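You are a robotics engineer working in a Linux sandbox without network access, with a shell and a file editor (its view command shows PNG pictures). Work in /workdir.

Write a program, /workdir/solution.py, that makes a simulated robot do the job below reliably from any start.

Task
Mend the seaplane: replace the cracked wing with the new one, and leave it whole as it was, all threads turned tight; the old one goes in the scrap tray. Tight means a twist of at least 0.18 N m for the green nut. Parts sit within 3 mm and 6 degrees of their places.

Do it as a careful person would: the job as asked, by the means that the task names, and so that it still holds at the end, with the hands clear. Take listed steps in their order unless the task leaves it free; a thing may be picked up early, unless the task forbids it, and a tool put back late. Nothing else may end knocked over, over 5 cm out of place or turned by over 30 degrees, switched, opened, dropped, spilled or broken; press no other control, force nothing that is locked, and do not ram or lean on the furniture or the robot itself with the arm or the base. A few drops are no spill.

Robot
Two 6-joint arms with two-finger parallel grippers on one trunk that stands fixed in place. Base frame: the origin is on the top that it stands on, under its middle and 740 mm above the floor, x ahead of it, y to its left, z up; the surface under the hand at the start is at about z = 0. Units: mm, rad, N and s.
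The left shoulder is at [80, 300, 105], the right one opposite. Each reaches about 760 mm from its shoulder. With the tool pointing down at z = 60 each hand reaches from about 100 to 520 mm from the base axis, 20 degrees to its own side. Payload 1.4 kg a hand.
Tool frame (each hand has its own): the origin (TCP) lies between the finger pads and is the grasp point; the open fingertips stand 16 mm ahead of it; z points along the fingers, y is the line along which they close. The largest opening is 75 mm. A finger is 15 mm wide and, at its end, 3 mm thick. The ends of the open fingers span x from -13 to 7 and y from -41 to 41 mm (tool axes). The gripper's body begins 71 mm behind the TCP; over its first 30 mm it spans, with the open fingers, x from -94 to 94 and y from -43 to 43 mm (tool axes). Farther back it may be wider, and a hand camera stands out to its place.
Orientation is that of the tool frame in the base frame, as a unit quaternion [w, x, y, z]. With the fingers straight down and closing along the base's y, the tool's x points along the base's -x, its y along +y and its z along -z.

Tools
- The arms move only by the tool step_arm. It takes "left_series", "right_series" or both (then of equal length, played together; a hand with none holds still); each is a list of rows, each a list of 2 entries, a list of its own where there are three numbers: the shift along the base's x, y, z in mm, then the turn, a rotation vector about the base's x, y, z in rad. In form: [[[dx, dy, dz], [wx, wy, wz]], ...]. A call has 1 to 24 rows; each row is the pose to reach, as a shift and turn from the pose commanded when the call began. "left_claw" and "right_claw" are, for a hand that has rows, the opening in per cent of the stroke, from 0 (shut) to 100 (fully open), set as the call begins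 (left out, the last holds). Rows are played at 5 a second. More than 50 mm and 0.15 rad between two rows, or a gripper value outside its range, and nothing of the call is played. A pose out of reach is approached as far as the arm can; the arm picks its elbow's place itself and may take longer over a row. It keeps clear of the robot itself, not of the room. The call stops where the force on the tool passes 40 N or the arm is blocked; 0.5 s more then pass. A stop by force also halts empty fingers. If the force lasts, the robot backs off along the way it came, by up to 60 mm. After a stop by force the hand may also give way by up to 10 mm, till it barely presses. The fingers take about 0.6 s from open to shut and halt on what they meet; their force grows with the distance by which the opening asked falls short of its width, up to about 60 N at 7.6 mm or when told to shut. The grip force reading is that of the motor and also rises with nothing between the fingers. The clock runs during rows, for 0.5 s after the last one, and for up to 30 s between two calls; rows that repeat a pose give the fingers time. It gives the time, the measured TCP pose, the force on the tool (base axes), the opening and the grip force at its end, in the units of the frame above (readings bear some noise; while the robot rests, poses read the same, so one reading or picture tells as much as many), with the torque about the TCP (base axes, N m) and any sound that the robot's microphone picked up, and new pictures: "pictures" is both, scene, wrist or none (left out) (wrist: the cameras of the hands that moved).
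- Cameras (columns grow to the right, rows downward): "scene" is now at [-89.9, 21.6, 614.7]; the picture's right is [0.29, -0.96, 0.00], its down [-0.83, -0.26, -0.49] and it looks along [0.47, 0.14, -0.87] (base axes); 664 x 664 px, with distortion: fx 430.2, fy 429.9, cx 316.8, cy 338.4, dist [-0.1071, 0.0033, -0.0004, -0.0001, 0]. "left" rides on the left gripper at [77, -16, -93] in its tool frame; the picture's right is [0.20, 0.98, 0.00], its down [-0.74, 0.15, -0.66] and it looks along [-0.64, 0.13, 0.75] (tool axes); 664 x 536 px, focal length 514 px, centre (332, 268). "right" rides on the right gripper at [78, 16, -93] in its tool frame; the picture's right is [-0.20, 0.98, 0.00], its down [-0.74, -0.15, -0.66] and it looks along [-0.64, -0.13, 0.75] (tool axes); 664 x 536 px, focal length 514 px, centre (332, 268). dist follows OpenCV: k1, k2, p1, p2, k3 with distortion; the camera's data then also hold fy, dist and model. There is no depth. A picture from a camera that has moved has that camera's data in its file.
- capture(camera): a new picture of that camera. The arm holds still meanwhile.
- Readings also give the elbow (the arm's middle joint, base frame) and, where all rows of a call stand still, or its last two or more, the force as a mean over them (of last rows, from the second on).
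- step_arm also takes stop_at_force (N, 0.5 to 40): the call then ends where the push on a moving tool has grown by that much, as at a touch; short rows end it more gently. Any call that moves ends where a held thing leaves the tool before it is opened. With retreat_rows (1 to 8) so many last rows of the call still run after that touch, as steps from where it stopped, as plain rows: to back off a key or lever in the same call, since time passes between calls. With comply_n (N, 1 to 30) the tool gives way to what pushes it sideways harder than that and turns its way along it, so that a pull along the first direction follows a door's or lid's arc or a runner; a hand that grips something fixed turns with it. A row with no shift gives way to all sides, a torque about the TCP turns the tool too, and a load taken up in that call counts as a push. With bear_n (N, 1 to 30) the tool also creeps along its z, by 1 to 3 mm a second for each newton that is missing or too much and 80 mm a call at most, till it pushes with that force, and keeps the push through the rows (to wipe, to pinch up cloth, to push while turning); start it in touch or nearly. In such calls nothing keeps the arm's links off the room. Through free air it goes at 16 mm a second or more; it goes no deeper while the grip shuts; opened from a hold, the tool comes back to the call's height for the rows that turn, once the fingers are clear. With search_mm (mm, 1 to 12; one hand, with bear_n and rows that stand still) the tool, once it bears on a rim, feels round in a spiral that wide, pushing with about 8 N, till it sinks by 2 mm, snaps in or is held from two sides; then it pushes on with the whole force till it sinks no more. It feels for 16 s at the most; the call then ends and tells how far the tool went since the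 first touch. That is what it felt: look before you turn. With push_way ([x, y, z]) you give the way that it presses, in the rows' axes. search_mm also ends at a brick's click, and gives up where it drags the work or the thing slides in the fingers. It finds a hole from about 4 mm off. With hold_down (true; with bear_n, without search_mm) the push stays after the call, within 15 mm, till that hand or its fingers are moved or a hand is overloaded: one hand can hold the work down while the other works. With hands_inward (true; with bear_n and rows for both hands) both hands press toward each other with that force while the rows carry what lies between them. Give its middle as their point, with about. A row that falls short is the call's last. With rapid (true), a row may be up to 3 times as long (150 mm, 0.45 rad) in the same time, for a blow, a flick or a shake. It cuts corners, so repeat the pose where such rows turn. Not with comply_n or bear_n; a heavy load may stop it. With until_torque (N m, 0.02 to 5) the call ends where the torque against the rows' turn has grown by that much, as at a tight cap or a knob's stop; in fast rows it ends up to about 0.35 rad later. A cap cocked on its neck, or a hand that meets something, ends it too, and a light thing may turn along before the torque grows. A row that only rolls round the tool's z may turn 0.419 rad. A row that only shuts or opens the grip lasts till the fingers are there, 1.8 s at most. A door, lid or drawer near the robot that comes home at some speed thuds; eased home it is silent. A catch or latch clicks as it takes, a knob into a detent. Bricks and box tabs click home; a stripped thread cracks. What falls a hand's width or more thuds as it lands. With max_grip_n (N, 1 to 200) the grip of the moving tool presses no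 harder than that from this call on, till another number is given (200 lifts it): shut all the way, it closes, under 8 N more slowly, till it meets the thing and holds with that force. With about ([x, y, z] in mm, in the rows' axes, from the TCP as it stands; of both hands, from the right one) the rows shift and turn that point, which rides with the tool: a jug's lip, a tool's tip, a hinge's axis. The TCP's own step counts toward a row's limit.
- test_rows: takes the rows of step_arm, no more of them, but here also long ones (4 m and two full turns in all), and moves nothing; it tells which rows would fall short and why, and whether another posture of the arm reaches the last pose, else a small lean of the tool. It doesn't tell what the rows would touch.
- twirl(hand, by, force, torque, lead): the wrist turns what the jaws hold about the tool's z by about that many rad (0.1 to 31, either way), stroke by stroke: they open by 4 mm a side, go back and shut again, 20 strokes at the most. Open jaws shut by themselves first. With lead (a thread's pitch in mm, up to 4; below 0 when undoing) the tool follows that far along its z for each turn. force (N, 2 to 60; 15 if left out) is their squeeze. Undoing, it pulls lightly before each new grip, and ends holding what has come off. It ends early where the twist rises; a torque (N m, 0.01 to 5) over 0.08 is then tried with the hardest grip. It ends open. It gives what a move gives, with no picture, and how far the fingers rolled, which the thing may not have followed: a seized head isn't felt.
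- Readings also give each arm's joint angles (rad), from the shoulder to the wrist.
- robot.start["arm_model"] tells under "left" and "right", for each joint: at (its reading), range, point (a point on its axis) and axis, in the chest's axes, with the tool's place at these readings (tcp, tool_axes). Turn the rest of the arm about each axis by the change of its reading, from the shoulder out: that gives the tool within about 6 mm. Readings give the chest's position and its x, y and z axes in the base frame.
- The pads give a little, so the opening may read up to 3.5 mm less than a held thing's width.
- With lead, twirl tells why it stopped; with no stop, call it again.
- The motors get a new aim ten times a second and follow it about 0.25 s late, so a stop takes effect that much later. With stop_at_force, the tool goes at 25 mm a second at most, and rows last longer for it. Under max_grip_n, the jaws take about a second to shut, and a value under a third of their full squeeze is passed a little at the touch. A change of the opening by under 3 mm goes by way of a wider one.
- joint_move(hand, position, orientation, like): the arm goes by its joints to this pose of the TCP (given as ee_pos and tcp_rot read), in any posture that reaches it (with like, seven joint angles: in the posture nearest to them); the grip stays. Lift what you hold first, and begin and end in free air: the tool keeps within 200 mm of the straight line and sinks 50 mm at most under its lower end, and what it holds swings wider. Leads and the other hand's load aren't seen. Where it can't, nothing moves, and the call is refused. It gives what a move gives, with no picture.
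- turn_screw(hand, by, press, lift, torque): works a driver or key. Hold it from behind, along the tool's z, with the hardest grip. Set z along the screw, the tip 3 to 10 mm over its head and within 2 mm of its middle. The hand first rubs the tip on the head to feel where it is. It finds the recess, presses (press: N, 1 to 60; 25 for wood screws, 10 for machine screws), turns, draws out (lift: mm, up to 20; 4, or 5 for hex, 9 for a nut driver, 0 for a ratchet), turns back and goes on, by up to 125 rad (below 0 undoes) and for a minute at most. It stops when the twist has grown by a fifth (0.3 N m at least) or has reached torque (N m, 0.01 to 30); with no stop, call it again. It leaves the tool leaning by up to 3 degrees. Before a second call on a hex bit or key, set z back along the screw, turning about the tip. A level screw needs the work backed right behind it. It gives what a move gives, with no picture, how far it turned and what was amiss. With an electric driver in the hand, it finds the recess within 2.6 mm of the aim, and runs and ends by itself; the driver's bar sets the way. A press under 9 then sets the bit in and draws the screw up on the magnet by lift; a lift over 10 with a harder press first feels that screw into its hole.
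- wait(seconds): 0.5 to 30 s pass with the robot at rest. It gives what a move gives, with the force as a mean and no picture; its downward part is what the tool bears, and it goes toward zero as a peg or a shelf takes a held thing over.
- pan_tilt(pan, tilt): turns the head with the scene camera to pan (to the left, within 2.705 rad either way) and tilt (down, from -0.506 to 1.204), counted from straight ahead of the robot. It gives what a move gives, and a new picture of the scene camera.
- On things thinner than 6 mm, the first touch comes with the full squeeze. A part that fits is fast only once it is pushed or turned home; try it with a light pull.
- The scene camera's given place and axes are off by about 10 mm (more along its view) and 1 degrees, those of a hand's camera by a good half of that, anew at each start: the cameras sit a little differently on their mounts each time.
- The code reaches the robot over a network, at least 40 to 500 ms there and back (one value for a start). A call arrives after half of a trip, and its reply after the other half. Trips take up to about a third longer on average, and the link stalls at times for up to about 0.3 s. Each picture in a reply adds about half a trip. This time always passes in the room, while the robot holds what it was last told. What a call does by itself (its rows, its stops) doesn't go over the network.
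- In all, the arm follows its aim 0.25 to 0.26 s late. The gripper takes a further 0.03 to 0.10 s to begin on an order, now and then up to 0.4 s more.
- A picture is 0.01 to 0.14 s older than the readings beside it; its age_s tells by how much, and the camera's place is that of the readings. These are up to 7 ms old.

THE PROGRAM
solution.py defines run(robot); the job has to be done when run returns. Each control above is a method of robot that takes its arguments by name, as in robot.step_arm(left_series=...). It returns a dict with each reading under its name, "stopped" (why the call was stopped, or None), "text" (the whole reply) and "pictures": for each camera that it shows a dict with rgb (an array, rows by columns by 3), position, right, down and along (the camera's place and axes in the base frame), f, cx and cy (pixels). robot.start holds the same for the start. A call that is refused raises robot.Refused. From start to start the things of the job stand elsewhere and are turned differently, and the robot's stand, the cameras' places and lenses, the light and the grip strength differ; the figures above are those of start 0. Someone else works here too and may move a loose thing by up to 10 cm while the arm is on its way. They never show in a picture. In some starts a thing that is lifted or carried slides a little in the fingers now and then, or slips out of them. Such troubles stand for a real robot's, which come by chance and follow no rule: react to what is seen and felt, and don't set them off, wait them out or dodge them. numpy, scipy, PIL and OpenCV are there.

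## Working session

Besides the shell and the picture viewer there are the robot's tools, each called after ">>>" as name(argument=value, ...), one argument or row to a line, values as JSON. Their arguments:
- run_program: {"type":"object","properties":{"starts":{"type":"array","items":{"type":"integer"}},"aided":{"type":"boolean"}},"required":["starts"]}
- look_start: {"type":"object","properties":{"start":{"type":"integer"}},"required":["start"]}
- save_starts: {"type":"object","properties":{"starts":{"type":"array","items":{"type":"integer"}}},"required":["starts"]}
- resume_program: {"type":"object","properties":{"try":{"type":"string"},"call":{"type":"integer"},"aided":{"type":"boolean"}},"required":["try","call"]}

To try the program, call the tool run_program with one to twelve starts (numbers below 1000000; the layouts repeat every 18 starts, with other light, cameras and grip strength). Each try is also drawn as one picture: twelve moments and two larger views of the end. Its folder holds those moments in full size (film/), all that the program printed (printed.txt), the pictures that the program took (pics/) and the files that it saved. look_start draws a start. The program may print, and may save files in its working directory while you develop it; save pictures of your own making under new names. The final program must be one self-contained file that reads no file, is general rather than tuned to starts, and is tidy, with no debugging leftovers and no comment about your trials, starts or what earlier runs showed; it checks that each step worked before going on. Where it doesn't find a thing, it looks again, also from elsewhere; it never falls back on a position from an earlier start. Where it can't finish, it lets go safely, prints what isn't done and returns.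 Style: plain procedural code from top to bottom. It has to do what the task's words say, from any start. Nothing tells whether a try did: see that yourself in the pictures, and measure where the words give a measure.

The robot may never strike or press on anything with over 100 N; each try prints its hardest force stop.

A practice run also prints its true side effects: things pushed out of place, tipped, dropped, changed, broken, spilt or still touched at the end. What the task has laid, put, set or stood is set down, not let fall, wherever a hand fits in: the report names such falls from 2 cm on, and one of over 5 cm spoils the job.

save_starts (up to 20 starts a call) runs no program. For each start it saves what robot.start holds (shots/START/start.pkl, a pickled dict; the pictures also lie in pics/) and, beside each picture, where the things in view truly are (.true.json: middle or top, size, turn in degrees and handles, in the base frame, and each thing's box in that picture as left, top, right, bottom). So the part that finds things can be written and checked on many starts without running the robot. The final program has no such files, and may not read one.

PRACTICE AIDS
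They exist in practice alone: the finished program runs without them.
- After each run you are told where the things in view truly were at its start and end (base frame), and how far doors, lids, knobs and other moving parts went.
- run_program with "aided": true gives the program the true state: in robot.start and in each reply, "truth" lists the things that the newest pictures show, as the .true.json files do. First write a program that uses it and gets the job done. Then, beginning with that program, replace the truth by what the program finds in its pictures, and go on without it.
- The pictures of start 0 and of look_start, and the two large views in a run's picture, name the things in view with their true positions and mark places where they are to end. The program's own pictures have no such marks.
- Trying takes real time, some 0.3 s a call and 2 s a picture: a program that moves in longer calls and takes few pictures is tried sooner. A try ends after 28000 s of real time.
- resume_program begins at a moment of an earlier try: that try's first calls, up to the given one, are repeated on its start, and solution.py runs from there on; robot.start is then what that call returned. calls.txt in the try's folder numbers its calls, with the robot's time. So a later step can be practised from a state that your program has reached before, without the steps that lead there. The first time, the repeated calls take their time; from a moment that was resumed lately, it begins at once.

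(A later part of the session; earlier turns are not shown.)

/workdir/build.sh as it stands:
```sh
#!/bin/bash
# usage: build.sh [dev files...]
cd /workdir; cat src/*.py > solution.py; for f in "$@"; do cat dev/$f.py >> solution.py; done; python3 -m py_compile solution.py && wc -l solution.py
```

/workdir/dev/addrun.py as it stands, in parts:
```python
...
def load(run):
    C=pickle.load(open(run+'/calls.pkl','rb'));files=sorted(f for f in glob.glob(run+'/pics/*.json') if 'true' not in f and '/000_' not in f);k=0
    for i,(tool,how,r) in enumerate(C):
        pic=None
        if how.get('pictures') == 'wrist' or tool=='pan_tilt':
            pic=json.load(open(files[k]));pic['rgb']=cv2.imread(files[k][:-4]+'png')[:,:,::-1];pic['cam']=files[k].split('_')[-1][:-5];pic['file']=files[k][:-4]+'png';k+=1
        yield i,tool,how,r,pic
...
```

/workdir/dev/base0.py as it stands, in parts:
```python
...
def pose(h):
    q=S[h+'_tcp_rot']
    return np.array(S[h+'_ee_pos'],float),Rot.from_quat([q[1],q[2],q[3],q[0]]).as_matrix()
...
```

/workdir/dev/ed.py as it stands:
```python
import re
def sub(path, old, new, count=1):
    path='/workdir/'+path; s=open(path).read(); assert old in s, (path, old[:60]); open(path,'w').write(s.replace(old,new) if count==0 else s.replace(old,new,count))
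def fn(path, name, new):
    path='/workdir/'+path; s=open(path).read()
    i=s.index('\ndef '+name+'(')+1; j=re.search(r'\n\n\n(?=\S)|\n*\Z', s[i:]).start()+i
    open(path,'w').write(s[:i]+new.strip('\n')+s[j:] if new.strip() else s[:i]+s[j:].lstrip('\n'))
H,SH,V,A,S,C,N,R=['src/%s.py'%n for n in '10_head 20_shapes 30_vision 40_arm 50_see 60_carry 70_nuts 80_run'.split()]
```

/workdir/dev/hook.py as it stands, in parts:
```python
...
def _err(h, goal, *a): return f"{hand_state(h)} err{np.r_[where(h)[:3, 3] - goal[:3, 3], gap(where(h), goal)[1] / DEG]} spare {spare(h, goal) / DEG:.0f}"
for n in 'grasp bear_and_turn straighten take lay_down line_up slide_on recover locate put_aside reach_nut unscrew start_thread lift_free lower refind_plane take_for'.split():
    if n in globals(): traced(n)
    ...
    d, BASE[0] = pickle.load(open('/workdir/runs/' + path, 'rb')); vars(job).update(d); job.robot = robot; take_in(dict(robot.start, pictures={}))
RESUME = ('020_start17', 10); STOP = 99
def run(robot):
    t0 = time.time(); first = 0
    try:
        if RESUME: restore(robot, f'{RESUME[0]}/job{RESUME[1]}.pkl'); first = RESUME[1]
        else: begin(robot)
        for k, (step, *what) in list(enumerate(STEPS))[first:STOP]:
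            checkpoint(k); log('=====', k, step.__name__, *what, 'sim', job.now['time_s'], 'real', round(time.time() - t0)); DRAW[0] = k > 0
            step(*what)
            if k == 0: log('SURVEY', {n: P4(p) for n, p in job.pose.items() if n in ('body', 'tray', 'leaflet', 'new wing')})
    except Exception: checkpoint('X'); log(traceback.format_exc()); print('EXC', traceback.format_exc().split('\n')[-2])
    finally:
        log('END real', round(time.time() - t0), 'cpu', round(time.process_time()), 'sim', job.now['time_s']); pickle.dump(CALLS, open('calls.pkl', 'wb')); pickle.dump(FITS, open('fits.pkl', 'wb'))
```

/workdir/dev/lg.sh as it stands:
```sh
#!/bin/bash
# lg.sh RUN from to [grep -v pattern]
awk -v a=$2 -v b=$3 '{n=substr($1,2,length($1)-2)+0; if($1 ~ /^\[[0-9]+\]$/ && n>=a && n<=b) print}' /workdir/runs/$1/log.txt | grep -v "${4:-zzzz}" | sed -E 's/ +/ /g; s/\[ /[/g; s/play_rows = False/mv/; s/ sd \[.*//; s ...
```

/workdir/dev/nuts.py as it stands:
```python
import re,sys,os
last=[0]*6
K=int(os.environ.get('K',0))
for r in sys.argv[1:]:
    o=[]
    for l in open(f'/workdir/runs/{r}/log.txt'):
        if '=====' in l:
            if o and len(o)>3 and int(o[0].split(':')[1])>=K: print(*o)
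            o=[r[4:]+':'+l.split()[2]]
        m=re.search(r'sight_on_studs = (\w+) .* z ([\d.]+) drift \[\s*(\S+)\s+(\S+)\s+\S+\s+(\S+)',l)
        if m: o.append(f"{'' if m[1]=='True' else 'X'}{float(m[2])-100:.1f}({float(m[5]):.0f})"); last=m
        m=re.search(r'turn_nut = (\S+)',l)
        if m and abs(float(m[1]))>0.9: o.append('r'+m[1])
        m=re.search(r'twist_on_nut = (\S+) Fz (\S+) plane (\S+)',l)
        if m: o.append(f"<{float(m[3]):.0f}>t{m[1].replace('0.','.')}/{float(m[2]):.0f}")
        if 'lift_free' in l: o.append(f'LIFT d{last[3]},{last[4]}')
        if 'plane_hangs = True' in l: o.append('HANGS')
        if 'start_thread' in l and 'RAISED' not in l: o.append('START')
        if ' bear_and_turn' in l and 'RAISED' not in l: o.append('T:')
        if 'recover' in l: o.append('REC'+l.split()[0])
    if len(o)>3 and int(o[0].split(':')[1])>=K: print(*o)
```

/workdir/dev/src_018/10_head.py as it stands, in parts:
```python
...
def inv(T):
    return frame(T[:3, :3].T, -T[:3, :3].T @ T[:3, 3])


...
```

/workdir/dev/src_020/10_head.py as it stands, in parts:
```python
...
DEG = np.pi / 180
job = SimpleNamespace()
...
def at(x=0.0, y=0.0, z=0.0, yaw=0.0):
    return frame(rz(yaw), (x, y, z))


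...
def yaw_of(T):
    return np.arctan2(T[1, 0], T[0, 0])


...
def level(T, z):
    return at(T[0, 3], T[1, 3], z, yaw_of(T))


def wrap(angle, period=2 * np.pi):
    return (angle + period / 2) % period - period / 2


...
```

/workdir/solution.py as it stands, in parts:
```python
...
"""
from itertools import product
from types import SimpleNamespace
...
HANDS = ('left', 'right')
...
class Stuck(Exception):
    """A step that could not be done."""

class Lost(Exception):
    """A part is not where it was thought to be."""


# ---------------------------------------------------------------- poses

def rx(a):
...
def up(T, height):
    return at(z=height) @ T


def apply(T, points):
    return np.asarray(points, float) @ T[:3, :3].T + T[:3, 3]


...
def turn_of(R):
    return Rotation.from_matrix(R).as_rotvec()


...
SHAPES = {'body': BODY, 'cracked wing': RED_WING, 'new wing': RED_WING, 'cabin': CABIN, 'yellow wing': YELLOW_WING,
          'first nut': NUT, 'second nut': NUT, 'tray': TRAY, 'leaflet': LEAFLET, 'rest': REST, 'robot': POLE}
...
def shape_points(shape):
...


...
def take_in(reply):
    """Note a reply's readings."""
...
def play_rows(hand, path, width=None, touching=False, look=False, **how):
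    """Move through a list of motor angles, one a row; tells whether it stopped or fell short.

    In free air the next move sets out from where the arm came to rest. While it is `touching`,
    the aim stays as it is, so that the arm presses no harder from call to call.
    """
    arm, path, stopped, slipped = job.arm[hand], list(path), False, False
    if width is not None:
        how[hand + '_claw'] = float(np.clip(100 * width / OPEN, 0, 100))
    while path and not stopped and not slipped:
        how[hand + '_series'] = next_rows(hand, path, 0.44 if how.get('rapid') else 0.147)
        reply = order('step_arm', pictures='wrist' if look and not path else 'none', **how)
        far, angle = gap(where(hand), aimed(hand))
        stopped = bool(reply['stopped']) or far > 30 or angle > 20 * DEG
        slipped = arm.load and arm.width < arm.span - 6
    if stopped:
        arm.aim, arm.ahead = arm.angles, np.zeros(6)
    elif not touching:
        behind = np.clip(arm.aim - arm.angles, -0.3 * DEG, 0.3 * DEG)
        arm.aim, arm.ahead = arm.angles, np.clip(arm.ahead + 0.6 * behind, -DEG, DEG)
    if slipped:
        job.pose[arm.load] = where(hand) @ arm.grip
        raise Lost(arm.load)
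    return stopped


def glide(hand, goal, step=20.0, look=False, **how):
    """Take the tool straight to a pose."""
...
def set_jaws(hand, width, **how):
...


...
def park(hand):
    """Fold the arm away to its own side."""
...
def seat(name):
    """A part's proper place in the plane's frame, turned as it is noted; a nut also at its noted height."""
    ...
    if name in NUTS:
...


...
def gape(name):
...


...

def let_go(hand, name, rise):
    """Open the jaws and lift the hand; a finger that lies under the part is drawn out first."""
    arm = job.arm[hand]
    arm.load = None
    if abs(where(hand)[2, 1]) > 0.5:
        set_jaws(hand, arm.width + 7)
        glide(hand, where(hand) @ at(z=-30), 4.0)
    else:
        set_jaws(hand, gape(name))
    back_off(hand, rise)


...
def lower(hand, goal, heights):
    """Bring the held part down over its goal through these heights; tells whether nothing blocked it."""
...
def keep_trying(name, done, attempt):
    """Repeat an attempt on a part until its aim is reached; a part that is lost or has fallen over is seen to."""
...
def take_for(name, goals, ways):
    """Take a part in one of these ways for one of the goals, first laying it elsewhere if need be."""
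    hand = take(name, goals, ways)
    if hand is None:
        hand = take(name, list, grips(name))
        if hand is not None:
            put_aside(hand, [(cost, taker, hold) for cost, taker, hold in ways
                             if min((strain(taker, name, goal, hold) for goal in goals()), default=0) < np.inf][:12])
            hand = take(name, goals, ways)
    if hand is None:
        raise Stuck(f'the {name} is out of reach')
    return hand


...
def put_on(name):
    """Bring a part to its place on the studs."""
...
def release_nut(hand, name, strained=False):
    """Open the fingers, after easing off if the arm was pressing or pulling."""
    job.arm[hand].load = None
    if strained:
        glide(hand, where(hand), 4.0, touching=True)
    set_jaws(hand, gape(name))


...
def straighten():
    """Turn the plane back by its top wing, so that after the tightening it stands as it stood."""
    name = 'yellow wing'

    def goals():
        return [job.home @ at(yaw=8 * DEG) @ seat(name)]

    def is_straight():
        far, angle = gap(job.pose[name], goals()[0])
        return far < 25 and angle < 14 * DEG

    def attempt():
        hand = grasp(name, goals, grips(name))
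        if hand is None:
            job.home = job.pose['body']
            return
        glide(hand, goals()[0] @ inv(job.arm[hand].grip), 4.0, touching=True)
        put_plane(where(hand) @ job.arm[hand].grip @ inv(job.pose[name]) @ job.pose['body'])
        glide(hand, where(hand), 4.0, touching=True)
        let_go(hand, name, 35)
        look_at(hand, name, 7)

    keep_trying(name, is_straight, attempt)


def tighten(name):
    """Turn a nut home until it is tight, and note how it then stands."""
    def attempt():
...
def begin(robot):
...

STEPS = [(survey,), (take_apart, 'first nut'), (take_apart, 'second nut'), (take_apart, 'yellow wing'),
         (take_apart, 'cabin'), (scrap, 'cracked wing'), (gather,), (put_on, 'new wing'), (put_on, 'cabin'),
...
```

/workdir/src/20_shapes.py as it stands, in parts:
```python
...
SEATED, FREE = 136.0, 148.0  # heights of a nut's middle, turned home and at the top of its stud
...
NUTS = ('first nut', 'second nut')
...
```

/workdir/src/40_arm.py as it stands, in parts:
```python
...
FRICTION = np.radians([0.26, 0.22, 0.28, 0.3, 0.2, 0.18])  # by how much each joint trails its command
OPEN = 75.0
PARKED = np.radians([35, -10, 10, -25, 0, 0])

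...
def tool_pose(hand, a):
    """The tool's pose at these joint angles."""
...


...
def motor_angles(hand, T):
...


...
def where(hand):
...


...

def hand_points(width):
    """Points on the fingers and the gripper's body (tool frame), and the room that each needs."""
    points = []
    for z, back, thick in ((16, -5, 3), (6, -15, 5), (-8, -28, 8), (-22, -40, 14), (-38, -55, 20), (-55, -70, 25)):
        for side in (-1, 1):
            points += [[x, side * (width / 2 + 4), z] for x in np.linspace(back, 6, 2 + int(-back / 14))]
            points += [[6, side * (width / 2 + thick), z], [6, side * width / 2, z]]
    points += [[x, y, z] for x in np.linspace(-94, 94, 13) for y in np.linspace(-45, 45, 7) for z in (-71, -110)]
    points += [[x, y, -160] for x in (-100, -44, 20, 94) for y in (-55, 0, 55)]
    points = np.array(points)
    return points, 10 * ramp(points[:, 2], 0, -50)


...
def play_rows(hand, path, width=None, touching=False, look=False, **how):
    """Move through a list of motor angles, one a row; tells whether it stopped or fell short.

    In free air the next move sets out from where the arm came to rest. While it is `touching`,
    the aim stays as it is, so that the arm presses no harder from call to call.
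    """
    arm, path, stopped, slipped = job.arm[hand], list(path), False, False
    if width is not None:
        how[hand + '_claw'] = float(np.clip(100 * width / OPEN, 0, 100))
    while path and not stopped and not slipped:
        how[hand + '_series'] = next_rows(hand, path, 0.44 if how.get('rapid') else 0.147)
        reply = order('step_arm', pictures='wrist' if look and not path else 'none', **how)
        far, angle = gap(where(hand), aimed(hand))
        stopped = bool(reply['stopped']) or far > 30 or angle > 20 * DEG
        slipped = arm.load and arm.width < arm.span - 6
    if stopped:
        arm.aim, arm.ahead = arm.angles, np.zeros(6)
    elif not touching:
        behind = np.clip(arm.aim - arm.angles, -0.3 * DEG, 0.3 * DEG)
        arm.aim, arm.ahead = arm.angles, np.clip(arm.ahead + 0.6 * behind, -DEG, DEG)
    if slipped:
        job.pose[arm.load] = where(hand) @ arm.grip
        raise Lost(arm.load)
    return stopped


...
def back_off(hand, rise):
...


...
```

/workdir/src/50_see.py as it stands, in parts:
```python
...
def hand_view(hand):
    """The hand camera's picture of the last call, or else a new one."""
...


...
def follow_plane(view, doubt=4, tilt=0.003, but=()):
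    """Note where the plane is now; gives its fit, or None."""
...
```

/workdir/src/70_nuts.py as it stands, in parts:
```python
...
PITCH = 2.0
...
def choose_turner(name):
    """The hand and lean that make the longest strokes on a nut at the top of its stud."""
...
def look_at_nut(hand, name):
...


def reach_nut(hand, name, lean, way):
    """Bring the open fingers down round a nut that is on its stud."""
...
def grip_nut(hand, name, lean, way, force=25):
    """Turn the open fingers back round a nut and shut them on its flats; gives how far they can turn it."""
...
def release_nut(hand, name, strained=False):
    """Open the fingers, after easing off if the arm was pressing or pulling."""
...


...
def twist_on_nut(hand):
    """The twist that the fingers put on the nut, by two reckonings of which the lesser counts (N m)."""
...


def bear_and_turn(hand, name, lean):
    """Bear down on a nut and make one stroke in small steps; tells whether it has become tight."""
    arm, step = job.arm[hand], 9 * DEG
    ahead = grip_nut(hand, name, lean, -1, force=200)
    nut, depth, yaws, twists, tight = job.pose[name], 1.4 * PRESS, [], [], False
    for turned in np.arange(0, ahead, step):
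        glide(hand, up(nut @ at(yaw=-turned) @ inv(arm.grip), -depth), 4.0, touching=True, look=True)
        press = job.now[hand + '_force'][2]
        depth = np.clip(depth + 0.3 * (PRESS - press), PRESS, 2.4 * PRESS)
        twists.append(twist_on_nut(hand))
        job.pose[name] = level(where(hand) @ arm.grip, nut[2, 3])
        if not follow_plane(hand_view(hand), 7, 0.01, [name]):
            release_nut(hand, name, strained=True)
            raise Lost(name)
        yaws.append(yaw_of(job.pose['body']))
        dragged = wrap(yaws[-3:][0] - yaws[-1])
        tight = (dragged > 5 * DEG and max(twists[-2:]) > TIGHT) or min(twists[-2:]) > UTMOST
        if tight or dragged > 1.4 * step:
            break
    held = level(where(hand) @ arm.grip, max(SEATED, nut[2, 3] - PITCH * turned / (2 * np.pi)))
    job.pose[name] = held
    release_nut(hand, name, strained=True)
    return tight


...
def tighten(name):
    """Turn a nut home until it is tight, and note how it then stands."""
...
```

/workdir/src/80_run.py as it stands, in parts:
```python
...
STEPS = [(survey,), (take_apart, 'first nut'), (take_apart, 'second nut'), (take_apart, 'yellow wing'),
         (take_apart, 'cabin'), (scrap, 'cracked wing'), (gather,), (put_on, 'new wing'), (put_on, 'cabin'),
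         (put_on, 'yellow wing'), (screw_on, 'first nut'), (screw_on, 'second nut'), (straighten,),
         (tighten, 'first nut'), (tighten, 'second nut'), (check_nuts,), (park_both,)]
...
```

```bash
cd /workdir && cat > /tmp/e4.py <<'E'
exec(open('/workdir/dev/ed.py').read())
sub(A,"OPEN = 75.0\n","STIFFNESS = np.array([80, 80, 80, 10, 10, 10])  # of the joints, N m per rad\nOPEN = 75.0\n")
sub(A,"far > 30 or angle > 20 * DEG","far > (45 if touching else 30) or angle > 20 * DEG")
sub(A,"""def hand_points(width):""",'''def pressing(hand, T, force):
    """The motor angles to aim at so that the soft arm, held at T, pushes straight down with this force."""
    a = motor_angles(hand, T)
    levers = np.array([(tool_pose(hand, a + 0.001 * axis) - tool_pose(hand, a))[2, 3] for axis in np.eye(6)])
    return a - force * levers / STIFFNESS


def hand_points(width):''')
fn(N,'bear_and_turn','''
def bear_and_turn(hand, name, lean):
    """Bear down on a nut and make one stroke in small steps; tells whether it has become tight."""
    arm, step = job.arm[hand], 9 * DEG
    ahead = grip_nut(hand, name, lean, -1, force=200)
    nut, yaws, twists, tight = job.pose[name], [], [], False
    play_rows(hand, [pressing(hand, nut @ inv(arm.grip), PRESS * k / 4) for k in (1, 2, 3)], touching=True)
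    for turned in np.arange(0, ahead, step):
        play_rows(hand, [pressing(hand, nut @ at(yaw=-turned) @ inv(arm.grip), PRESS)], touching=True, look=True)
        twists.append(twist_on_nut(hand))
        height = max(SEATED, nut[2, 3] - PITCH * turned / (2 * np.pi))
        job.pose[name] = held = level(where(hand) @ arm.grip, height)
        seen = follow_plane(hand_view(hand), 7, 0.01, [name])
        job.pose[name] = held
        yaws.append(yaw_of(job.pose['body']))
        dragged = wrap(yaws[-3:][0] - yaws[-1])
        tight = (dragged > 5 * DEG and max(twists[-2:]) > TIGHT) or min(twists[-2:]) > UTMOST
        if tight or not seen or dragged > 1.4 * step:
            break
    release_nut(hand, name, strained=True)
    return tight
''')
sub('dev/hook.py',"RESUME = ('020_start17', 10); STOP = 99","""RESUME = ('021_start17', 13); STOP = 99
def loosen_test(name):
    hand, lean = choose_turner(name); reach_nut(hand, name, lean, 1); arm = job.arm[hand]
    grip_nut(hand, name, lean, 1, 200); nut = job.pose[name]
    for k in range(1, 7):
        play_rows(hand, [pressing(hand, nut @ at(yaw=k * 6 * DEG) @ inv(arm.grip), 0)], touching=True, look=True); twist_on_nut(hand); follow_plane(hand_view(hand), 7, 0.01, [name])
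    release_nut(hand, name, True); back_off(hand, 30); look_at_nut(hand, name)
def hard():
    global PRESS, UTMOST, TIGHT
    PRESS, UTMOST, TIGHT = 26, 0.9, 0.5; job.tight.clear(); tighten(NUTS[1])
STEPS[15:] = [(loosen_test, NUTS[0]), (hard,), (loosen_test, NUTS[1])]""")
E
python3 /tmp/e4.py; ./build.sh hook; sed -n '1,2p;579,580p' runs/021_start17/calls.txt | cut -c1-150; tail -2 runs/021_start17/calls.txt | cut -c1-150
```

```text
2035 solution.py
1 1.8 s step_arm
2 4.0 s step_arm
579 1124.6 s step_arm
580 1130.2 s step_arm
641 1223.8 s step_arm
642 1228.8 s step_arm
```

>>> resume_program(
  try="021_start17",
  call=579,
  aided=true,
)

```text
start 17: the program ran to its end; ended at 1303 s after 115 calls; force stops 2, the hardest at 49 N; side effects: none; picture: runs/022_start17/film.png
truly, at the start (base frame, mm): seaplane body middle [242.0, 20.0, 70.0], turned -126.0 degrees; new wing middle [325.0, 260.0, 19.0], turned 18.0 degrees; cabin block middle [215.0, 39.0, 100.0], turned -126.0 degrees; yellow wing middle [215.0, 39.0, 123.0], turned -126.0 degrees; green nut middle [235.0, 66.0, 136.0], turned -126.0 degrees; green nut middle [196.0, 13.0, 136.0], turned -126.0 degrees; cracked wing middle [215.0, 39.0, 77.0], turned -126.0 degrees; scrap top [355.0, -220.0, 4.0], turned -90.0 degrees; wing rest middle [325.0, 260.0, 7.0], turned -72.0 degrees; scrap tray middle [355.0, -220.0, 14.0], turned -90.0 degrees; seaplane leaflet middle [646.0, -28.0, 133.0], turned -92.0 degrees
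truly, at the end (base frame, mm): seaplane body middle [216.0, -32.0, 70.0], turned -114.0 degrees; new wing middle [185.0, -19.0, 77.0], turned 66.0 degrees; cabin block middle [185.0, -19.0, 100.0], turned -114.0 degrees; yellow wing middle [185.0, -18.0, 123.0], turned -115.0 degrees; green nut middle [199.0, 12.0, 136.0], turned -24.0 degrees; green nut middle [172.0, -48.0, 136.0], turned 68.0 degrees; cracked wing middle [364.0, -218.0, 9.0], turned -180.0 degrees; scrap top [355.0, -220.0, 4.0], turned -90.0 degrees; wing rest middle [325.0, 259.0, 7.0], turned -72.0 degrees; scrap tray middle [355.0, -220.0, 14.0], turned -90.0 degrees
```

```bash
cd /workdir && K=10 python3 dev/nuts.py 022_start17 | cut -c1-2500; grep "=====\|END" runs/022_start17/log.txt; grep '!!' runs/022_start17/log.txt | cut -c1-250| head; python3 - <<'E'
import pickle
C=pickle.load(open('runs/022_start17/calls.pkl','rb'))
for i,c in enumerate(C):
    T=c[2].get('truth',[]);b=[t for t in T if t['name']=='seaplane body'];n=[t for t in T if t['name']=='green nut']
    if b and len(n)==2 and c[1].get('pictures')=='wrist': print(i+580,f"P{b[0]['yaw']:.0f}t{b[0]['tilt']}",*[int((t['yaw']-b[0]['yaw'])%360) for t in n],'M',c[2]['left_moment'][2],'F',c[2]['left_force'][2],end=' | ')
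E
```

```text
start17:13 36.7(-2) T: 36.8(-2) <-2>t-.07/12 <-2>t-.06/12 <-2>t-.05/10 <-2>t.06/10 <-2>t.00/12 <-2>t-.02/8 <-2>t.05/10 <-2>t.01/9 <-2>t.06/9 <-2>t-.02/11 <-2>t.02/9 <-2>t.06/10 <-2>t.07/10 <-2>t.05/11 <-2>t-.01/9 <-2>t.03/9 <-2>t.07/11 <-2>t.14/10 <-3>t.17/12 <-3>t.29/11 <-6>t.45/8 35.9(-14)
start17:14 36.5(-14) T: 36.5(-14) <-14>t-.08/12 <-14>t-.00/10 <-14>t.03/11 <-14>t.02/12 <-14>t-.04/11 <-14>t-.06/8 <-14>t-.07/9 <-14>t.02/9 <-14>t.06/11 <-14>t-.05/10 <-14>t-.00/9 <-14>t.00/12 <-14>t.11/11 <-14>t.12/13 <-14>t.12/11 <-14>t.06/14 <-14>t.26/10 <-14>t.42/12 <-15>t.39/12 35.9(-21)
start17:15 35.9(-21) 35.9(-21) <-21>t-.13/0 <-16>t-.18/1 <-10>t-.10/-0 <-4>t-.08/1 <3>t-.14/0 <8>t-.20/1 35.9(14)
start17:16 35.8(13) T: 35.8(13) <13>t-.02/5 <13>t.64/27 <13>t.05/7 <16>t1.12/30 35.7(2)
start17:17 35.9(2) 36.0(1) 36.0(1) <1>t-.26/-0 <6>t-.10/-1 <12>t-.29/0 <18>t-.13/0 <24>t-.09/2 <31>t-.13/-0 36.0(36)
[579] ===== 13 tighten first nut sim 1124.3 real 0
[610] ===== 14 tighten second nut sim 1169.8 real 82
[641] ===== 15 loosen_test first nut sim 1213.9 real 146
[657] ===== 16 hard sim 1234.0 real 169
[675] ===== 17 loosen_test second nut sim 1268.2 real 202
[694] END real 253 cpu 26 sim 1302.7
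[668]   !! step_arm stopped in row 2 (right hand): the force on the tool passed its limit at 47 N (the readings are from after the stop); the commanded pose is now the measured one | stops so far: 1, the hardest at 47 N stopped in row 2 (right hand):
[669]   !! step_arm None | stops so far: 1, the hardest at 47 N
[670]   !! step_arm stopped in row 4 (right hand): the force on the tool passed its limit at 49 N (the readings are from after the stop); the commanded pose is now the measured one | stops so far: 2, the hardest at 49 N stopped in row 4 (right hand):
[671]   !! step_arm None | stops so far: 2, the hardest at 49 N
[672]   !! step_arm None | stops so far: 2, the hardest at 49 N
[673]   !! step_arm None | stops so far: 2, the hardest at 49 N
[674]  !! step_arm None | stops so far: 2, the hardest at 49 N
[675]  !! step_arm None | stops so far: 2, the hardest at 49 N
[676]   !! step_arm None | stops so far: 2, the hardest at 49 N
[677]   !! step_arm None | stops so far: 2, the hardest at 49 N
581 P-127t0 254 343 M -0.04 F -2.4 | 583 P-127t0 254 343 M -0.01 F 0.4 | 586 P-127t0 254 343 M 0.01 F 12.1 | 587 P-127t0 245 343 M 0.0 F 11.6 | 588 P-127t0 236 343 M 0.08 F 10.4 | 589 P-127t0 227 343 M 0.06 F 10.5 | 590 P-127t0 218 343 M 0.0 F 12.0 | 591 P-127t0 209 343 M 0.03 F 8.1 | 592 P-127t0 200 343 M 0.05 F 10.5 | 593 P-127t0 191 343 M 0.06 F 9.2 | 594 P-127t0 182 343 M 0.1 F 8.7 | 595 P-127t0 173 343 M 0.03 F 10.7 | 596 P-127t0 164 343 M 0.02 F 8.8 | 597 P-127t0 155 343 M 0.06 F 10.2 | 598 P-127t0 146 343 M 0.07 F 10.4 | 599 P-127t0 137 343 M 0.05 F 11.4 | 600 P-127t0 128 343 M -0.01 F 8.9 | 601 P-127t0 119 343 M 0.03 F 9.2 | 602 P-127t0 111 343 M 0.12 F 11.3 | 603 P-128t0 103 343 M 0.14 F 9.6 | 604 P-129t0 97 344 M 0.3 F 12.3 | 605 P-132t0 91 344 M 0.38 F 11.0 | 606 P-139t0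 89 343 M 0.47 F 8.2 | 610 P-139t0 89 343 M 0.0 F -0.3 | 612 P-139t0 89 343 M 0.04 F -0.9 | 614 P-139t0 89 343 M -0.02 F -2.0 | 619 P-140t0 90 344 M -0.08 F 12.5 | 620 P-140t0 90 335 M 0.04 F 10.5 | 621 P-140t0 90 327 M 0.08 F 11.1 | 622 P-140t0 90 318 M 0.04 F 12.2 | 623 P-140t0 90 308 M -0.04 F 11.4 | 624 P-140t0 90 299 M 0.04 F 8.5 | 625 P-140t0 90 290 M 0.03 F 9.4 | 626 P-140t0 90 281 M 0.08 F 8.9 | 627 P-140t0 90 273 M 0.06 F 11.2 | 628 P-140t0 90 263 M 0.03 F 10.0 | 629 P-140t0 90 254 M 0.02 F 8.9 | 630 P-140t0 90 245 M 0.03 F 12.1 | 631 P-140t0 90 236 M 0.11 F 10.9 | 632 P-140t0 90 228 M 0.12 F 13.3 | 633 P-140t0 90 219 M 0.13 F 11.3 | 634 P-140t0 90 211 M 0.13 F 13.5 | 635 P-140t0 90 202 M 0.26 F 9.7 | 636 P-140t0 89 195 M 0.42 F 12.5 | 637 P-147t0 90 193 M 0.42 F 11.8 | 641 P-147t0 90 193 M -0.03 F -0.2 | 642 P-147t0 90 193 M -0.02 F 0.2 | 644 P-147t0 90 193 M 0.02 F 0.2 | 648 P-142t0 90 193 M -0.13 F 0.3 | 649 P-135t0 89 192 M -0.18 F 0.6 | 650 P-130t0 90 193 M -0.1 F -0.4 | 651 P-123t0 89 192 M -0.08 F 0.6 | 652 P-118t0 90 193 M -0.14 F 0.5 | 653 P-112t0 90 192 M -0.2 F 0.9 | 657 P-112t0 90 192 M -0.03 F -1.2 | 661 P-112t0 90 192 M -0.04 F 0.0 | 663 P-112t0 90 192 M -0.05 F 0.0 | 668 P-112t0 90 193 M 0.0 F -0.1 | 669 P-112t0 90 189 M 0.02 F -0.4 | 670 P-109t1 89 183 M -0.02 F 0.4 | 671 P-123t0 89 182 M 0.02 F 0.2 | 675 P-124t0 90 182 M -0.01 F 0.3 | 677 P-148t5 90 182 M 0.01 F 0.2 | 679 P-149t0 90 183 M -0.03 F -0.5 | 680 P-149t0 90 183 M 0.02 F -0.8 | 682 P-149t0 90 183 M 0.02 F 0.1 | 685 P-144t0 90 182 M -0.01 F -0.7 | 686 P-138t0 90 183 M 0.02 F 0.1 | 687 P-132t0 90 183 M 0.0 F -0.7 | 688 P-126t0 90 182 M -0.01 F 0.7 | 689 P-120t0 90 183 M 0.03 F -0.9 | 690 P-114t0 90 182 M 0.03 F -0.7 | 694 P-114t0 90 182 M -0.03 F 0.2 | 
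```

```bash
cd /workdir && W=170 dev/lg.sh 022_start17 662 682 "TRUTH\|fit#\|stops so far: ., the hardest at 4. N$"
```

```text
[662] mv n7 r [203.1 9.8 146.6 -10.4 4.1] F[-0.2 -1.4 -0.5] Mz 0.01 w51.6 err[-0.5 0.3 -1. 0.3] spare 7
[662] bear_and_turn right second nut 0.07
[663] mv n3 r [203.3 10.2 148.6 -10.3 4.1] F[-0.5 -1.2 -0.4] Mz -0.03 w51.6 err[-0.3 0.6 0.9 0.3] spare 7
[663] sight_on_studs = True AT [33. 0. 135.8 -167.1 0. ] z 135.80 drift [-7.6 8.7 -0. 13.3 0. ]
[664] mv n1 r [203.3 9.5 147.2 -10.2 4.1] F[-1.2 -1.6 -1.9] Mz -0.03 w51.6 err[-0.6 0.8 -0.5 0.2] spare 7
[665] mv n1 r [204.2 8.8 147.4 -10.2 4.1] F[-0.2 -0.3 -0.2] Mz 0.02 w51.6 err[0.3 0.1 -0.3 0.2] spare 7
[666] mv n3 r [204.9 8.7 147.5 -10.2 3.9] F[-1.1 1.3 2.8] Mz 0.00 w25.8 err[0.7 -0.1 0.1 0.2] spare 7
[666] close_on = True r [204.9 8.7 147.5 -10.2 3.9] F[-1.1 1.3 2.8] Mz 0.00 w25.8
[667] play_rows = True n3 r [202.3 7.8 144.8 -10.3 4.8] F[-0.5 1.6 19. ] Mz -0.06 w25.8 err[14.8 17.8 39.1 10.6] spare 4
[668] !! step_arm stopped in row 2 (right hand): the force on the tool passed its limit at 47 N (the readings are from after the stop); the commanded pose is now the meas
[668] play_rows = True n1 r [204.8 9.3 147.2 -10.1 4. ] F[1.7 1.9 5.3] Mz -0.02 w25.8 err[23.4 26.6 53.8 15.1] spare 4
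[668] twist_on_nut = -0.02 Fz 5.3 plane 13.3
[669] play_rows = True n1 r [201. 7.1 138.6 -14.5 5.2] F[1.6 -1.6 27.4] Mz 0.69 w25.8 err[18.8 21.6 44.9 14.3] spare 5
[669] twist_on_nut = 0.64 Fz 27.4 plane 13.2
[670] !! step_arm stopped in row 4 (right hand): the force on the tool passed its limit at 49 N (the readings are from after the stop); the commanded pose is now the meas
[670] play_rows = True n1 r [207.7 10.6 147.6 -17.6 3.1] F[3. 3.2 6.8] Mz 0.05 w26.1 err[24.5 22.5 53.7 18.5] spare 6
[670] twist_on_nut = 0.05 Fz 6.8 plane 12.7
[671] play_rows = True n1 r [205.3 2.6 138.3 -33.3 4.8] F[2.5 -1.5 30.4] Mz 1.12 w26.1 err[20.7 11.9 44.2 12.5] spare 7
[671] twist_on_nut = 1.12 Fz 30.4 plane 15.9
[672] mv n1 r [205.5 2.7 138.7 -33.8 4.7] F[-0.2 -2.5 27.8] Mz 0.90 w26.1 err[0.3 0.2 0.3 0.5] spare 8
[673] mv n3 r [198.4 -4.7 137.9 -39.1 5.6] F[-1.4 -1.4 28.9] Mz 0.12 w51.7 err[-6.8 -7.2 -0.5 6. ] spare 8
[674] mv n3 r [195.7 -4. 144.3 -39.5 6.4] F[1.1 0.9 16.8] Mz -0.02 w51.9 err[-2.3 1.7 -23.6 2.3] spare 3
[675] mv n1 r [196.2 -4.2 144.2 -39.6 6.5] F[1.2 0.3 15.1] Mz -0.02 w51.9 err[0.5 -0.2 -0.1 0.1] spare 6
[675] sight_on_studs = True AT [33. 0. 135.7 -177.6 0. ] z 135.68 drift [-3.2 18.9 0. 1.5 0. ]
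[675] ===== 17 loosen_test second nut sim 1268.2 real 202
[675] choose_turner = (right,0.07) 
[675] reach_nut right second nut 0.07 1
[677] play_rows = True n34 r [190.2 -20.3 155.3 144.5 17.8] F[1.2 -4.1 7.2] Mz 0.15 w51.9 err[-11. -22.8 -26.5 13.7] spare 3
[678] mv n5 r [185. -14.9 187.5 144.7 15.3] F[-0.1 -1.3 -2.1] Mz -0.01 w51.9 err[-5. 5.5 -17.8 2.5] spare 13
[679] mv n4 r [197.3 5.7 183.4 146.9 4. ] F[-1.8 -3.6 -2.1] Mz -0.01 w51.9 err[-3.8 3.2 1.6 0.9] spare 3
[679] sight_on_studs = True AT [33. -0. 135.9 -177.8 0. ] z 135.88 drift [-3.2 18.9 -0. 1.5 0. ]
[680] mv n8 r [158.5 -49.5 181.2 -177.2 3.8] F[0.9 0.4 -0.4] Mz -0.01 w51.9 err[-0.5 2.5 -0.7 0.6] spare 4
[680] sight_on_studs = True AT [33. -0. 136. -177.9 0. ] z 135.96 drift [-4.2 18.6 -0. 1.4 0. ]
[681] mv n6 r [159.5 -51.7 146.9 -177. 3.8] F[0.8 1.6 0.4] Mz -0.01 w51.9 err[-0.1 -0.5 -0.9 0.2] spare 12
[682] mv n3 r [159.2 -51.7 146.6 -177.2 3.8] F[0.8 -1. -0.3] Mz 0.03 w51.9 err[-0.5 -0.6 -1.2 0.2] spare 12
[682] sight_on_studs = True AT [33. 0. 136. -177.9 0. ] z 136.02 drift [-3.9 18.3 -0. 1.3 0. ]
```

```bash
cd /workdir && cat > /tmp/e5.py <<'E'
exec(open('/workdir/dev/ed.py').read())
fn(A,'pressing','''
def give(hand, a, force, moment=(0, 0, 0)):
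    """By how much the soft joints yield to a load on the tool."""
    T = tool_pose(hand, a)
    nudged = [tool_pose(hand, a + 0.001 * axis) for axis in np.eye(6)]
    return np.array([(X - T)[:3, 3] @ force + 1000 * turn_of(X[:3, :3] @ T[:3, :3].T) @ moment
                     for X in nudged]) / STIFFNESS


def pressing(hand, T, force):
    """The motor angles to aim at so that the arm, held at T, pushes straight down with this force."""
    a = motor_angles(hand, T)
    return a - give(hand, a, (0, 0, force))
''')
fn(A,'order','''
def find_aim(hand):
    """Reckon from the load that the arm feels where it would come to rest if it were free."""
    arm = job.arm[hand]
    arm.aim = arm.angles - give(hand, arm.angles, job.now[hand + '_force'], job.now[hand + '_moment'])
    arm.ahead = np.zeros(6)


def order(tool, **how):
    try:
        return take_in(getattr(job.robot, tool)(**how))
    except job.robot.Refused as refusal:
        for hand in HANDS:
            find_aim(hand)
        raise Stuck(f'the robot refused a call: {refusal}')
''')
sub(A,"""    if stopped:
        arm.aim, arm.ahead = arm.angles, np.zeros(6)
""","""    if stopped or (not touching and far > 5 and np.linalg.norm(job.now[hand + '_force']) > 6):
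        find_aim(hand)
""")
sub(N,"job.home @ at(yaw=8 * DEG) @ seat(name)","job.home @ at(yaw=10 * DEG) @ seat(name)")
sub(N,"return far < 25 and angle < 14 * DEG","return far < 25 and angle < 13 * DEG")
sub(N,"""        if hand is None:
            job.home = job.pose['body']
            return
""","""        if hand is None:
            raise Stuck(f'the {name} is out of reach')
""")
sub(N,"""    keep_trying(name, is_straight, attempt)
""","""    try:
        keep_trying(name, is_straight, attempt)
    except Stuck:
        keep_trying(name, lambda: name in job.on_plane, lambda: put_on(name))
""")
s=open('/workdir/'+R).read()
s=s[:s.index('STEPS = [')]+'''def set_down_here(hand):
    """Lower the held part until it rests on something, and let go."""
    name = job.arm[hand].load
    pose = where(hand) @ job.arm[hand].grip
    height = apply(pose, shape_points(SHAPES[name]))[:, 2].min()
    lower(hand, up(pose, -height), [*np.arange(height - 6, 0, -6), -2])
    let_go(hand, name, 40)


def leave_safely():
    """Put down whatever is held and take the hands out of the way."""
    for hand, arm in job.arm.items():
        for way in (put_aside, set_down_here):
            with suppress(Stuck, Lost):
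                if arm.load:
                    way(hand)
        with suppress(Stuck, Lost):
            if not arm.parked:
                arm.load = None
                release(hand, arm.width + 20, strained=True)
                back_off(hand, 40)
                park(hand)


STEPS = [('find the things', survey),
         ('take off the first nut', take_apart, 'first nut'),
         ('take off the second nut', take_apart, 'second nut'),
         ('take off the yellow wing', take_apart, 'yellow wing'),
         ('take off the cabin', take_apart, 'cabin'),
         ('lay the cracked wing in the scrap tray', scrap, 'cracked wing'),
         ('have all parts at hand', gather),
         ('put on the new wing', put_on, 'new wing'),
         ('put on the cabin', put_on, 'cabin'),
         ('put on the yellow wing', put_on, 'yellow wing'),
         ('screw on the first nut', screw_on, 'first nut'),
         ('screw on the second nut', screw_on, 'second nut'),
         ('set the seaplane straight', straighten),
         ('tighten the first nut', tighten, 'first nut'),
         ('tighten the second nut', tighten, 'second nut'),
         ('check the nuts', check_nuts),
         ('fold the arms away', park_both)]


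def run(robot):
    begin(robot)
    for k, (_, step, *what) in enumerate(STEPS):
        try:
            step(*what)
        except Exception as trouble:
            print(f'Stopped: {trouble}. Not done: ' + '; '.join(words for words, *_ in STEPS[k:]) + '.')
            leave_safely()
            return
    print('The seaplane is mended: the new wing is on, both nuts are tight, the cracked wing is in the tray.')
'''
open('/workdir/'+R,'w').write(s)
sub(H,"from itertools import product","from contextlib import suppress\nfrom itertools import product")
sub(H,'''class Lost(Exception):
    """A part is not where it was thought to be."""
''','''class Lost(Exception):
    """A part is not where it was thought to be."""

    def __str__(self):
        return f'the {self.args[0]} was lost'
''')
fn(N,'release_nut','')
sub(C,"def let_go(",'''def release(hand, width, strained=False):
    """Open the fingers, after easing off if the arm was pressing or pulling."""
    job.arm[hand].load = None
    if strained:
        glide(hand, where(hand), 4.0, touching=True)
    set_jaws(hand, width)


def let_go(''')
sub(N,"release_nut(hand, name","release(hand, gape(name)",0)
sub(N,"""        glide(hand, where(hand), 4.0, touching=True)
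        let_go(hand, name, 35)
""","""        release(hand, gape(name), strained=True)
        back_off(hand, 35)
""")
sub(C,"""            arm.load = None
            set_jaws(hand, max(arm.width, gape(name)))
""","""            release(hand, max(arm.width, gape(name)))
""")
sub(R,"""                arm.load = None
                release(hand""","""                release(hand""")
s=open('/workdir/dev/hook.py').read()
i=s.index("RESUME = (");j=s.index("def run(robot)")
s=s[:i]+"RESUME = None; STOP = 99\n"+s[j:]
s=s.replace("for k, (step, *what) in list","for k, (_, step, *what) in list").replace("print('EXC', traceback.format_exc().split('\\n')[-2])","print('EXC', traceback.format_exc().split('\\n')[-2]); leave_safely()")
open('/workdir/dev/hook.py','w').write(s)
E
python3 /tmp/e5.py; ./build.sh hook; python3 -m pyflakes solution.py 2>/dev/null | head; tail -12 dev/hook.py
```

```text
2090 solution.py
def run(robot):
    t0 = time.time(); first = 0
    try:
        if RESUME: restore(robot, f'{RESUME[0]}/job{RESUME[1]}.pkl'); first = RESUME[1]
        else: begin(robot)
        for k, (_, step, *what) in list(enumerate(STEPS))[first:STOP]:
            checkpoint(k); log('=====', k, step.__name__, *what, 'sim', job.now['time_s'], 'real', round(time.time() - t0)); DRAW[0] = k > 0
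            step(*what)
            if k == 0: log('SURVEY', {n: P4(p) for n, p in job.pose.items() if n in ('body', 'tray', 'leaflet', 'new wing')})
    except Exception: checkpoint('X'); log(traceback.format_exc()); print('EXC', traceback.format_exc().split('\n')[-2]); leave_safely()
    finally:
        log('END real', round(time.time() - t0), 'cpu', round(time.process_time()), 'sim', job.now['time_s']); pickle.dump(CALLS, open('calls.pkl', 'wb')); pickle.dump(FITS, open('fits.pkl', 'wb'))
```

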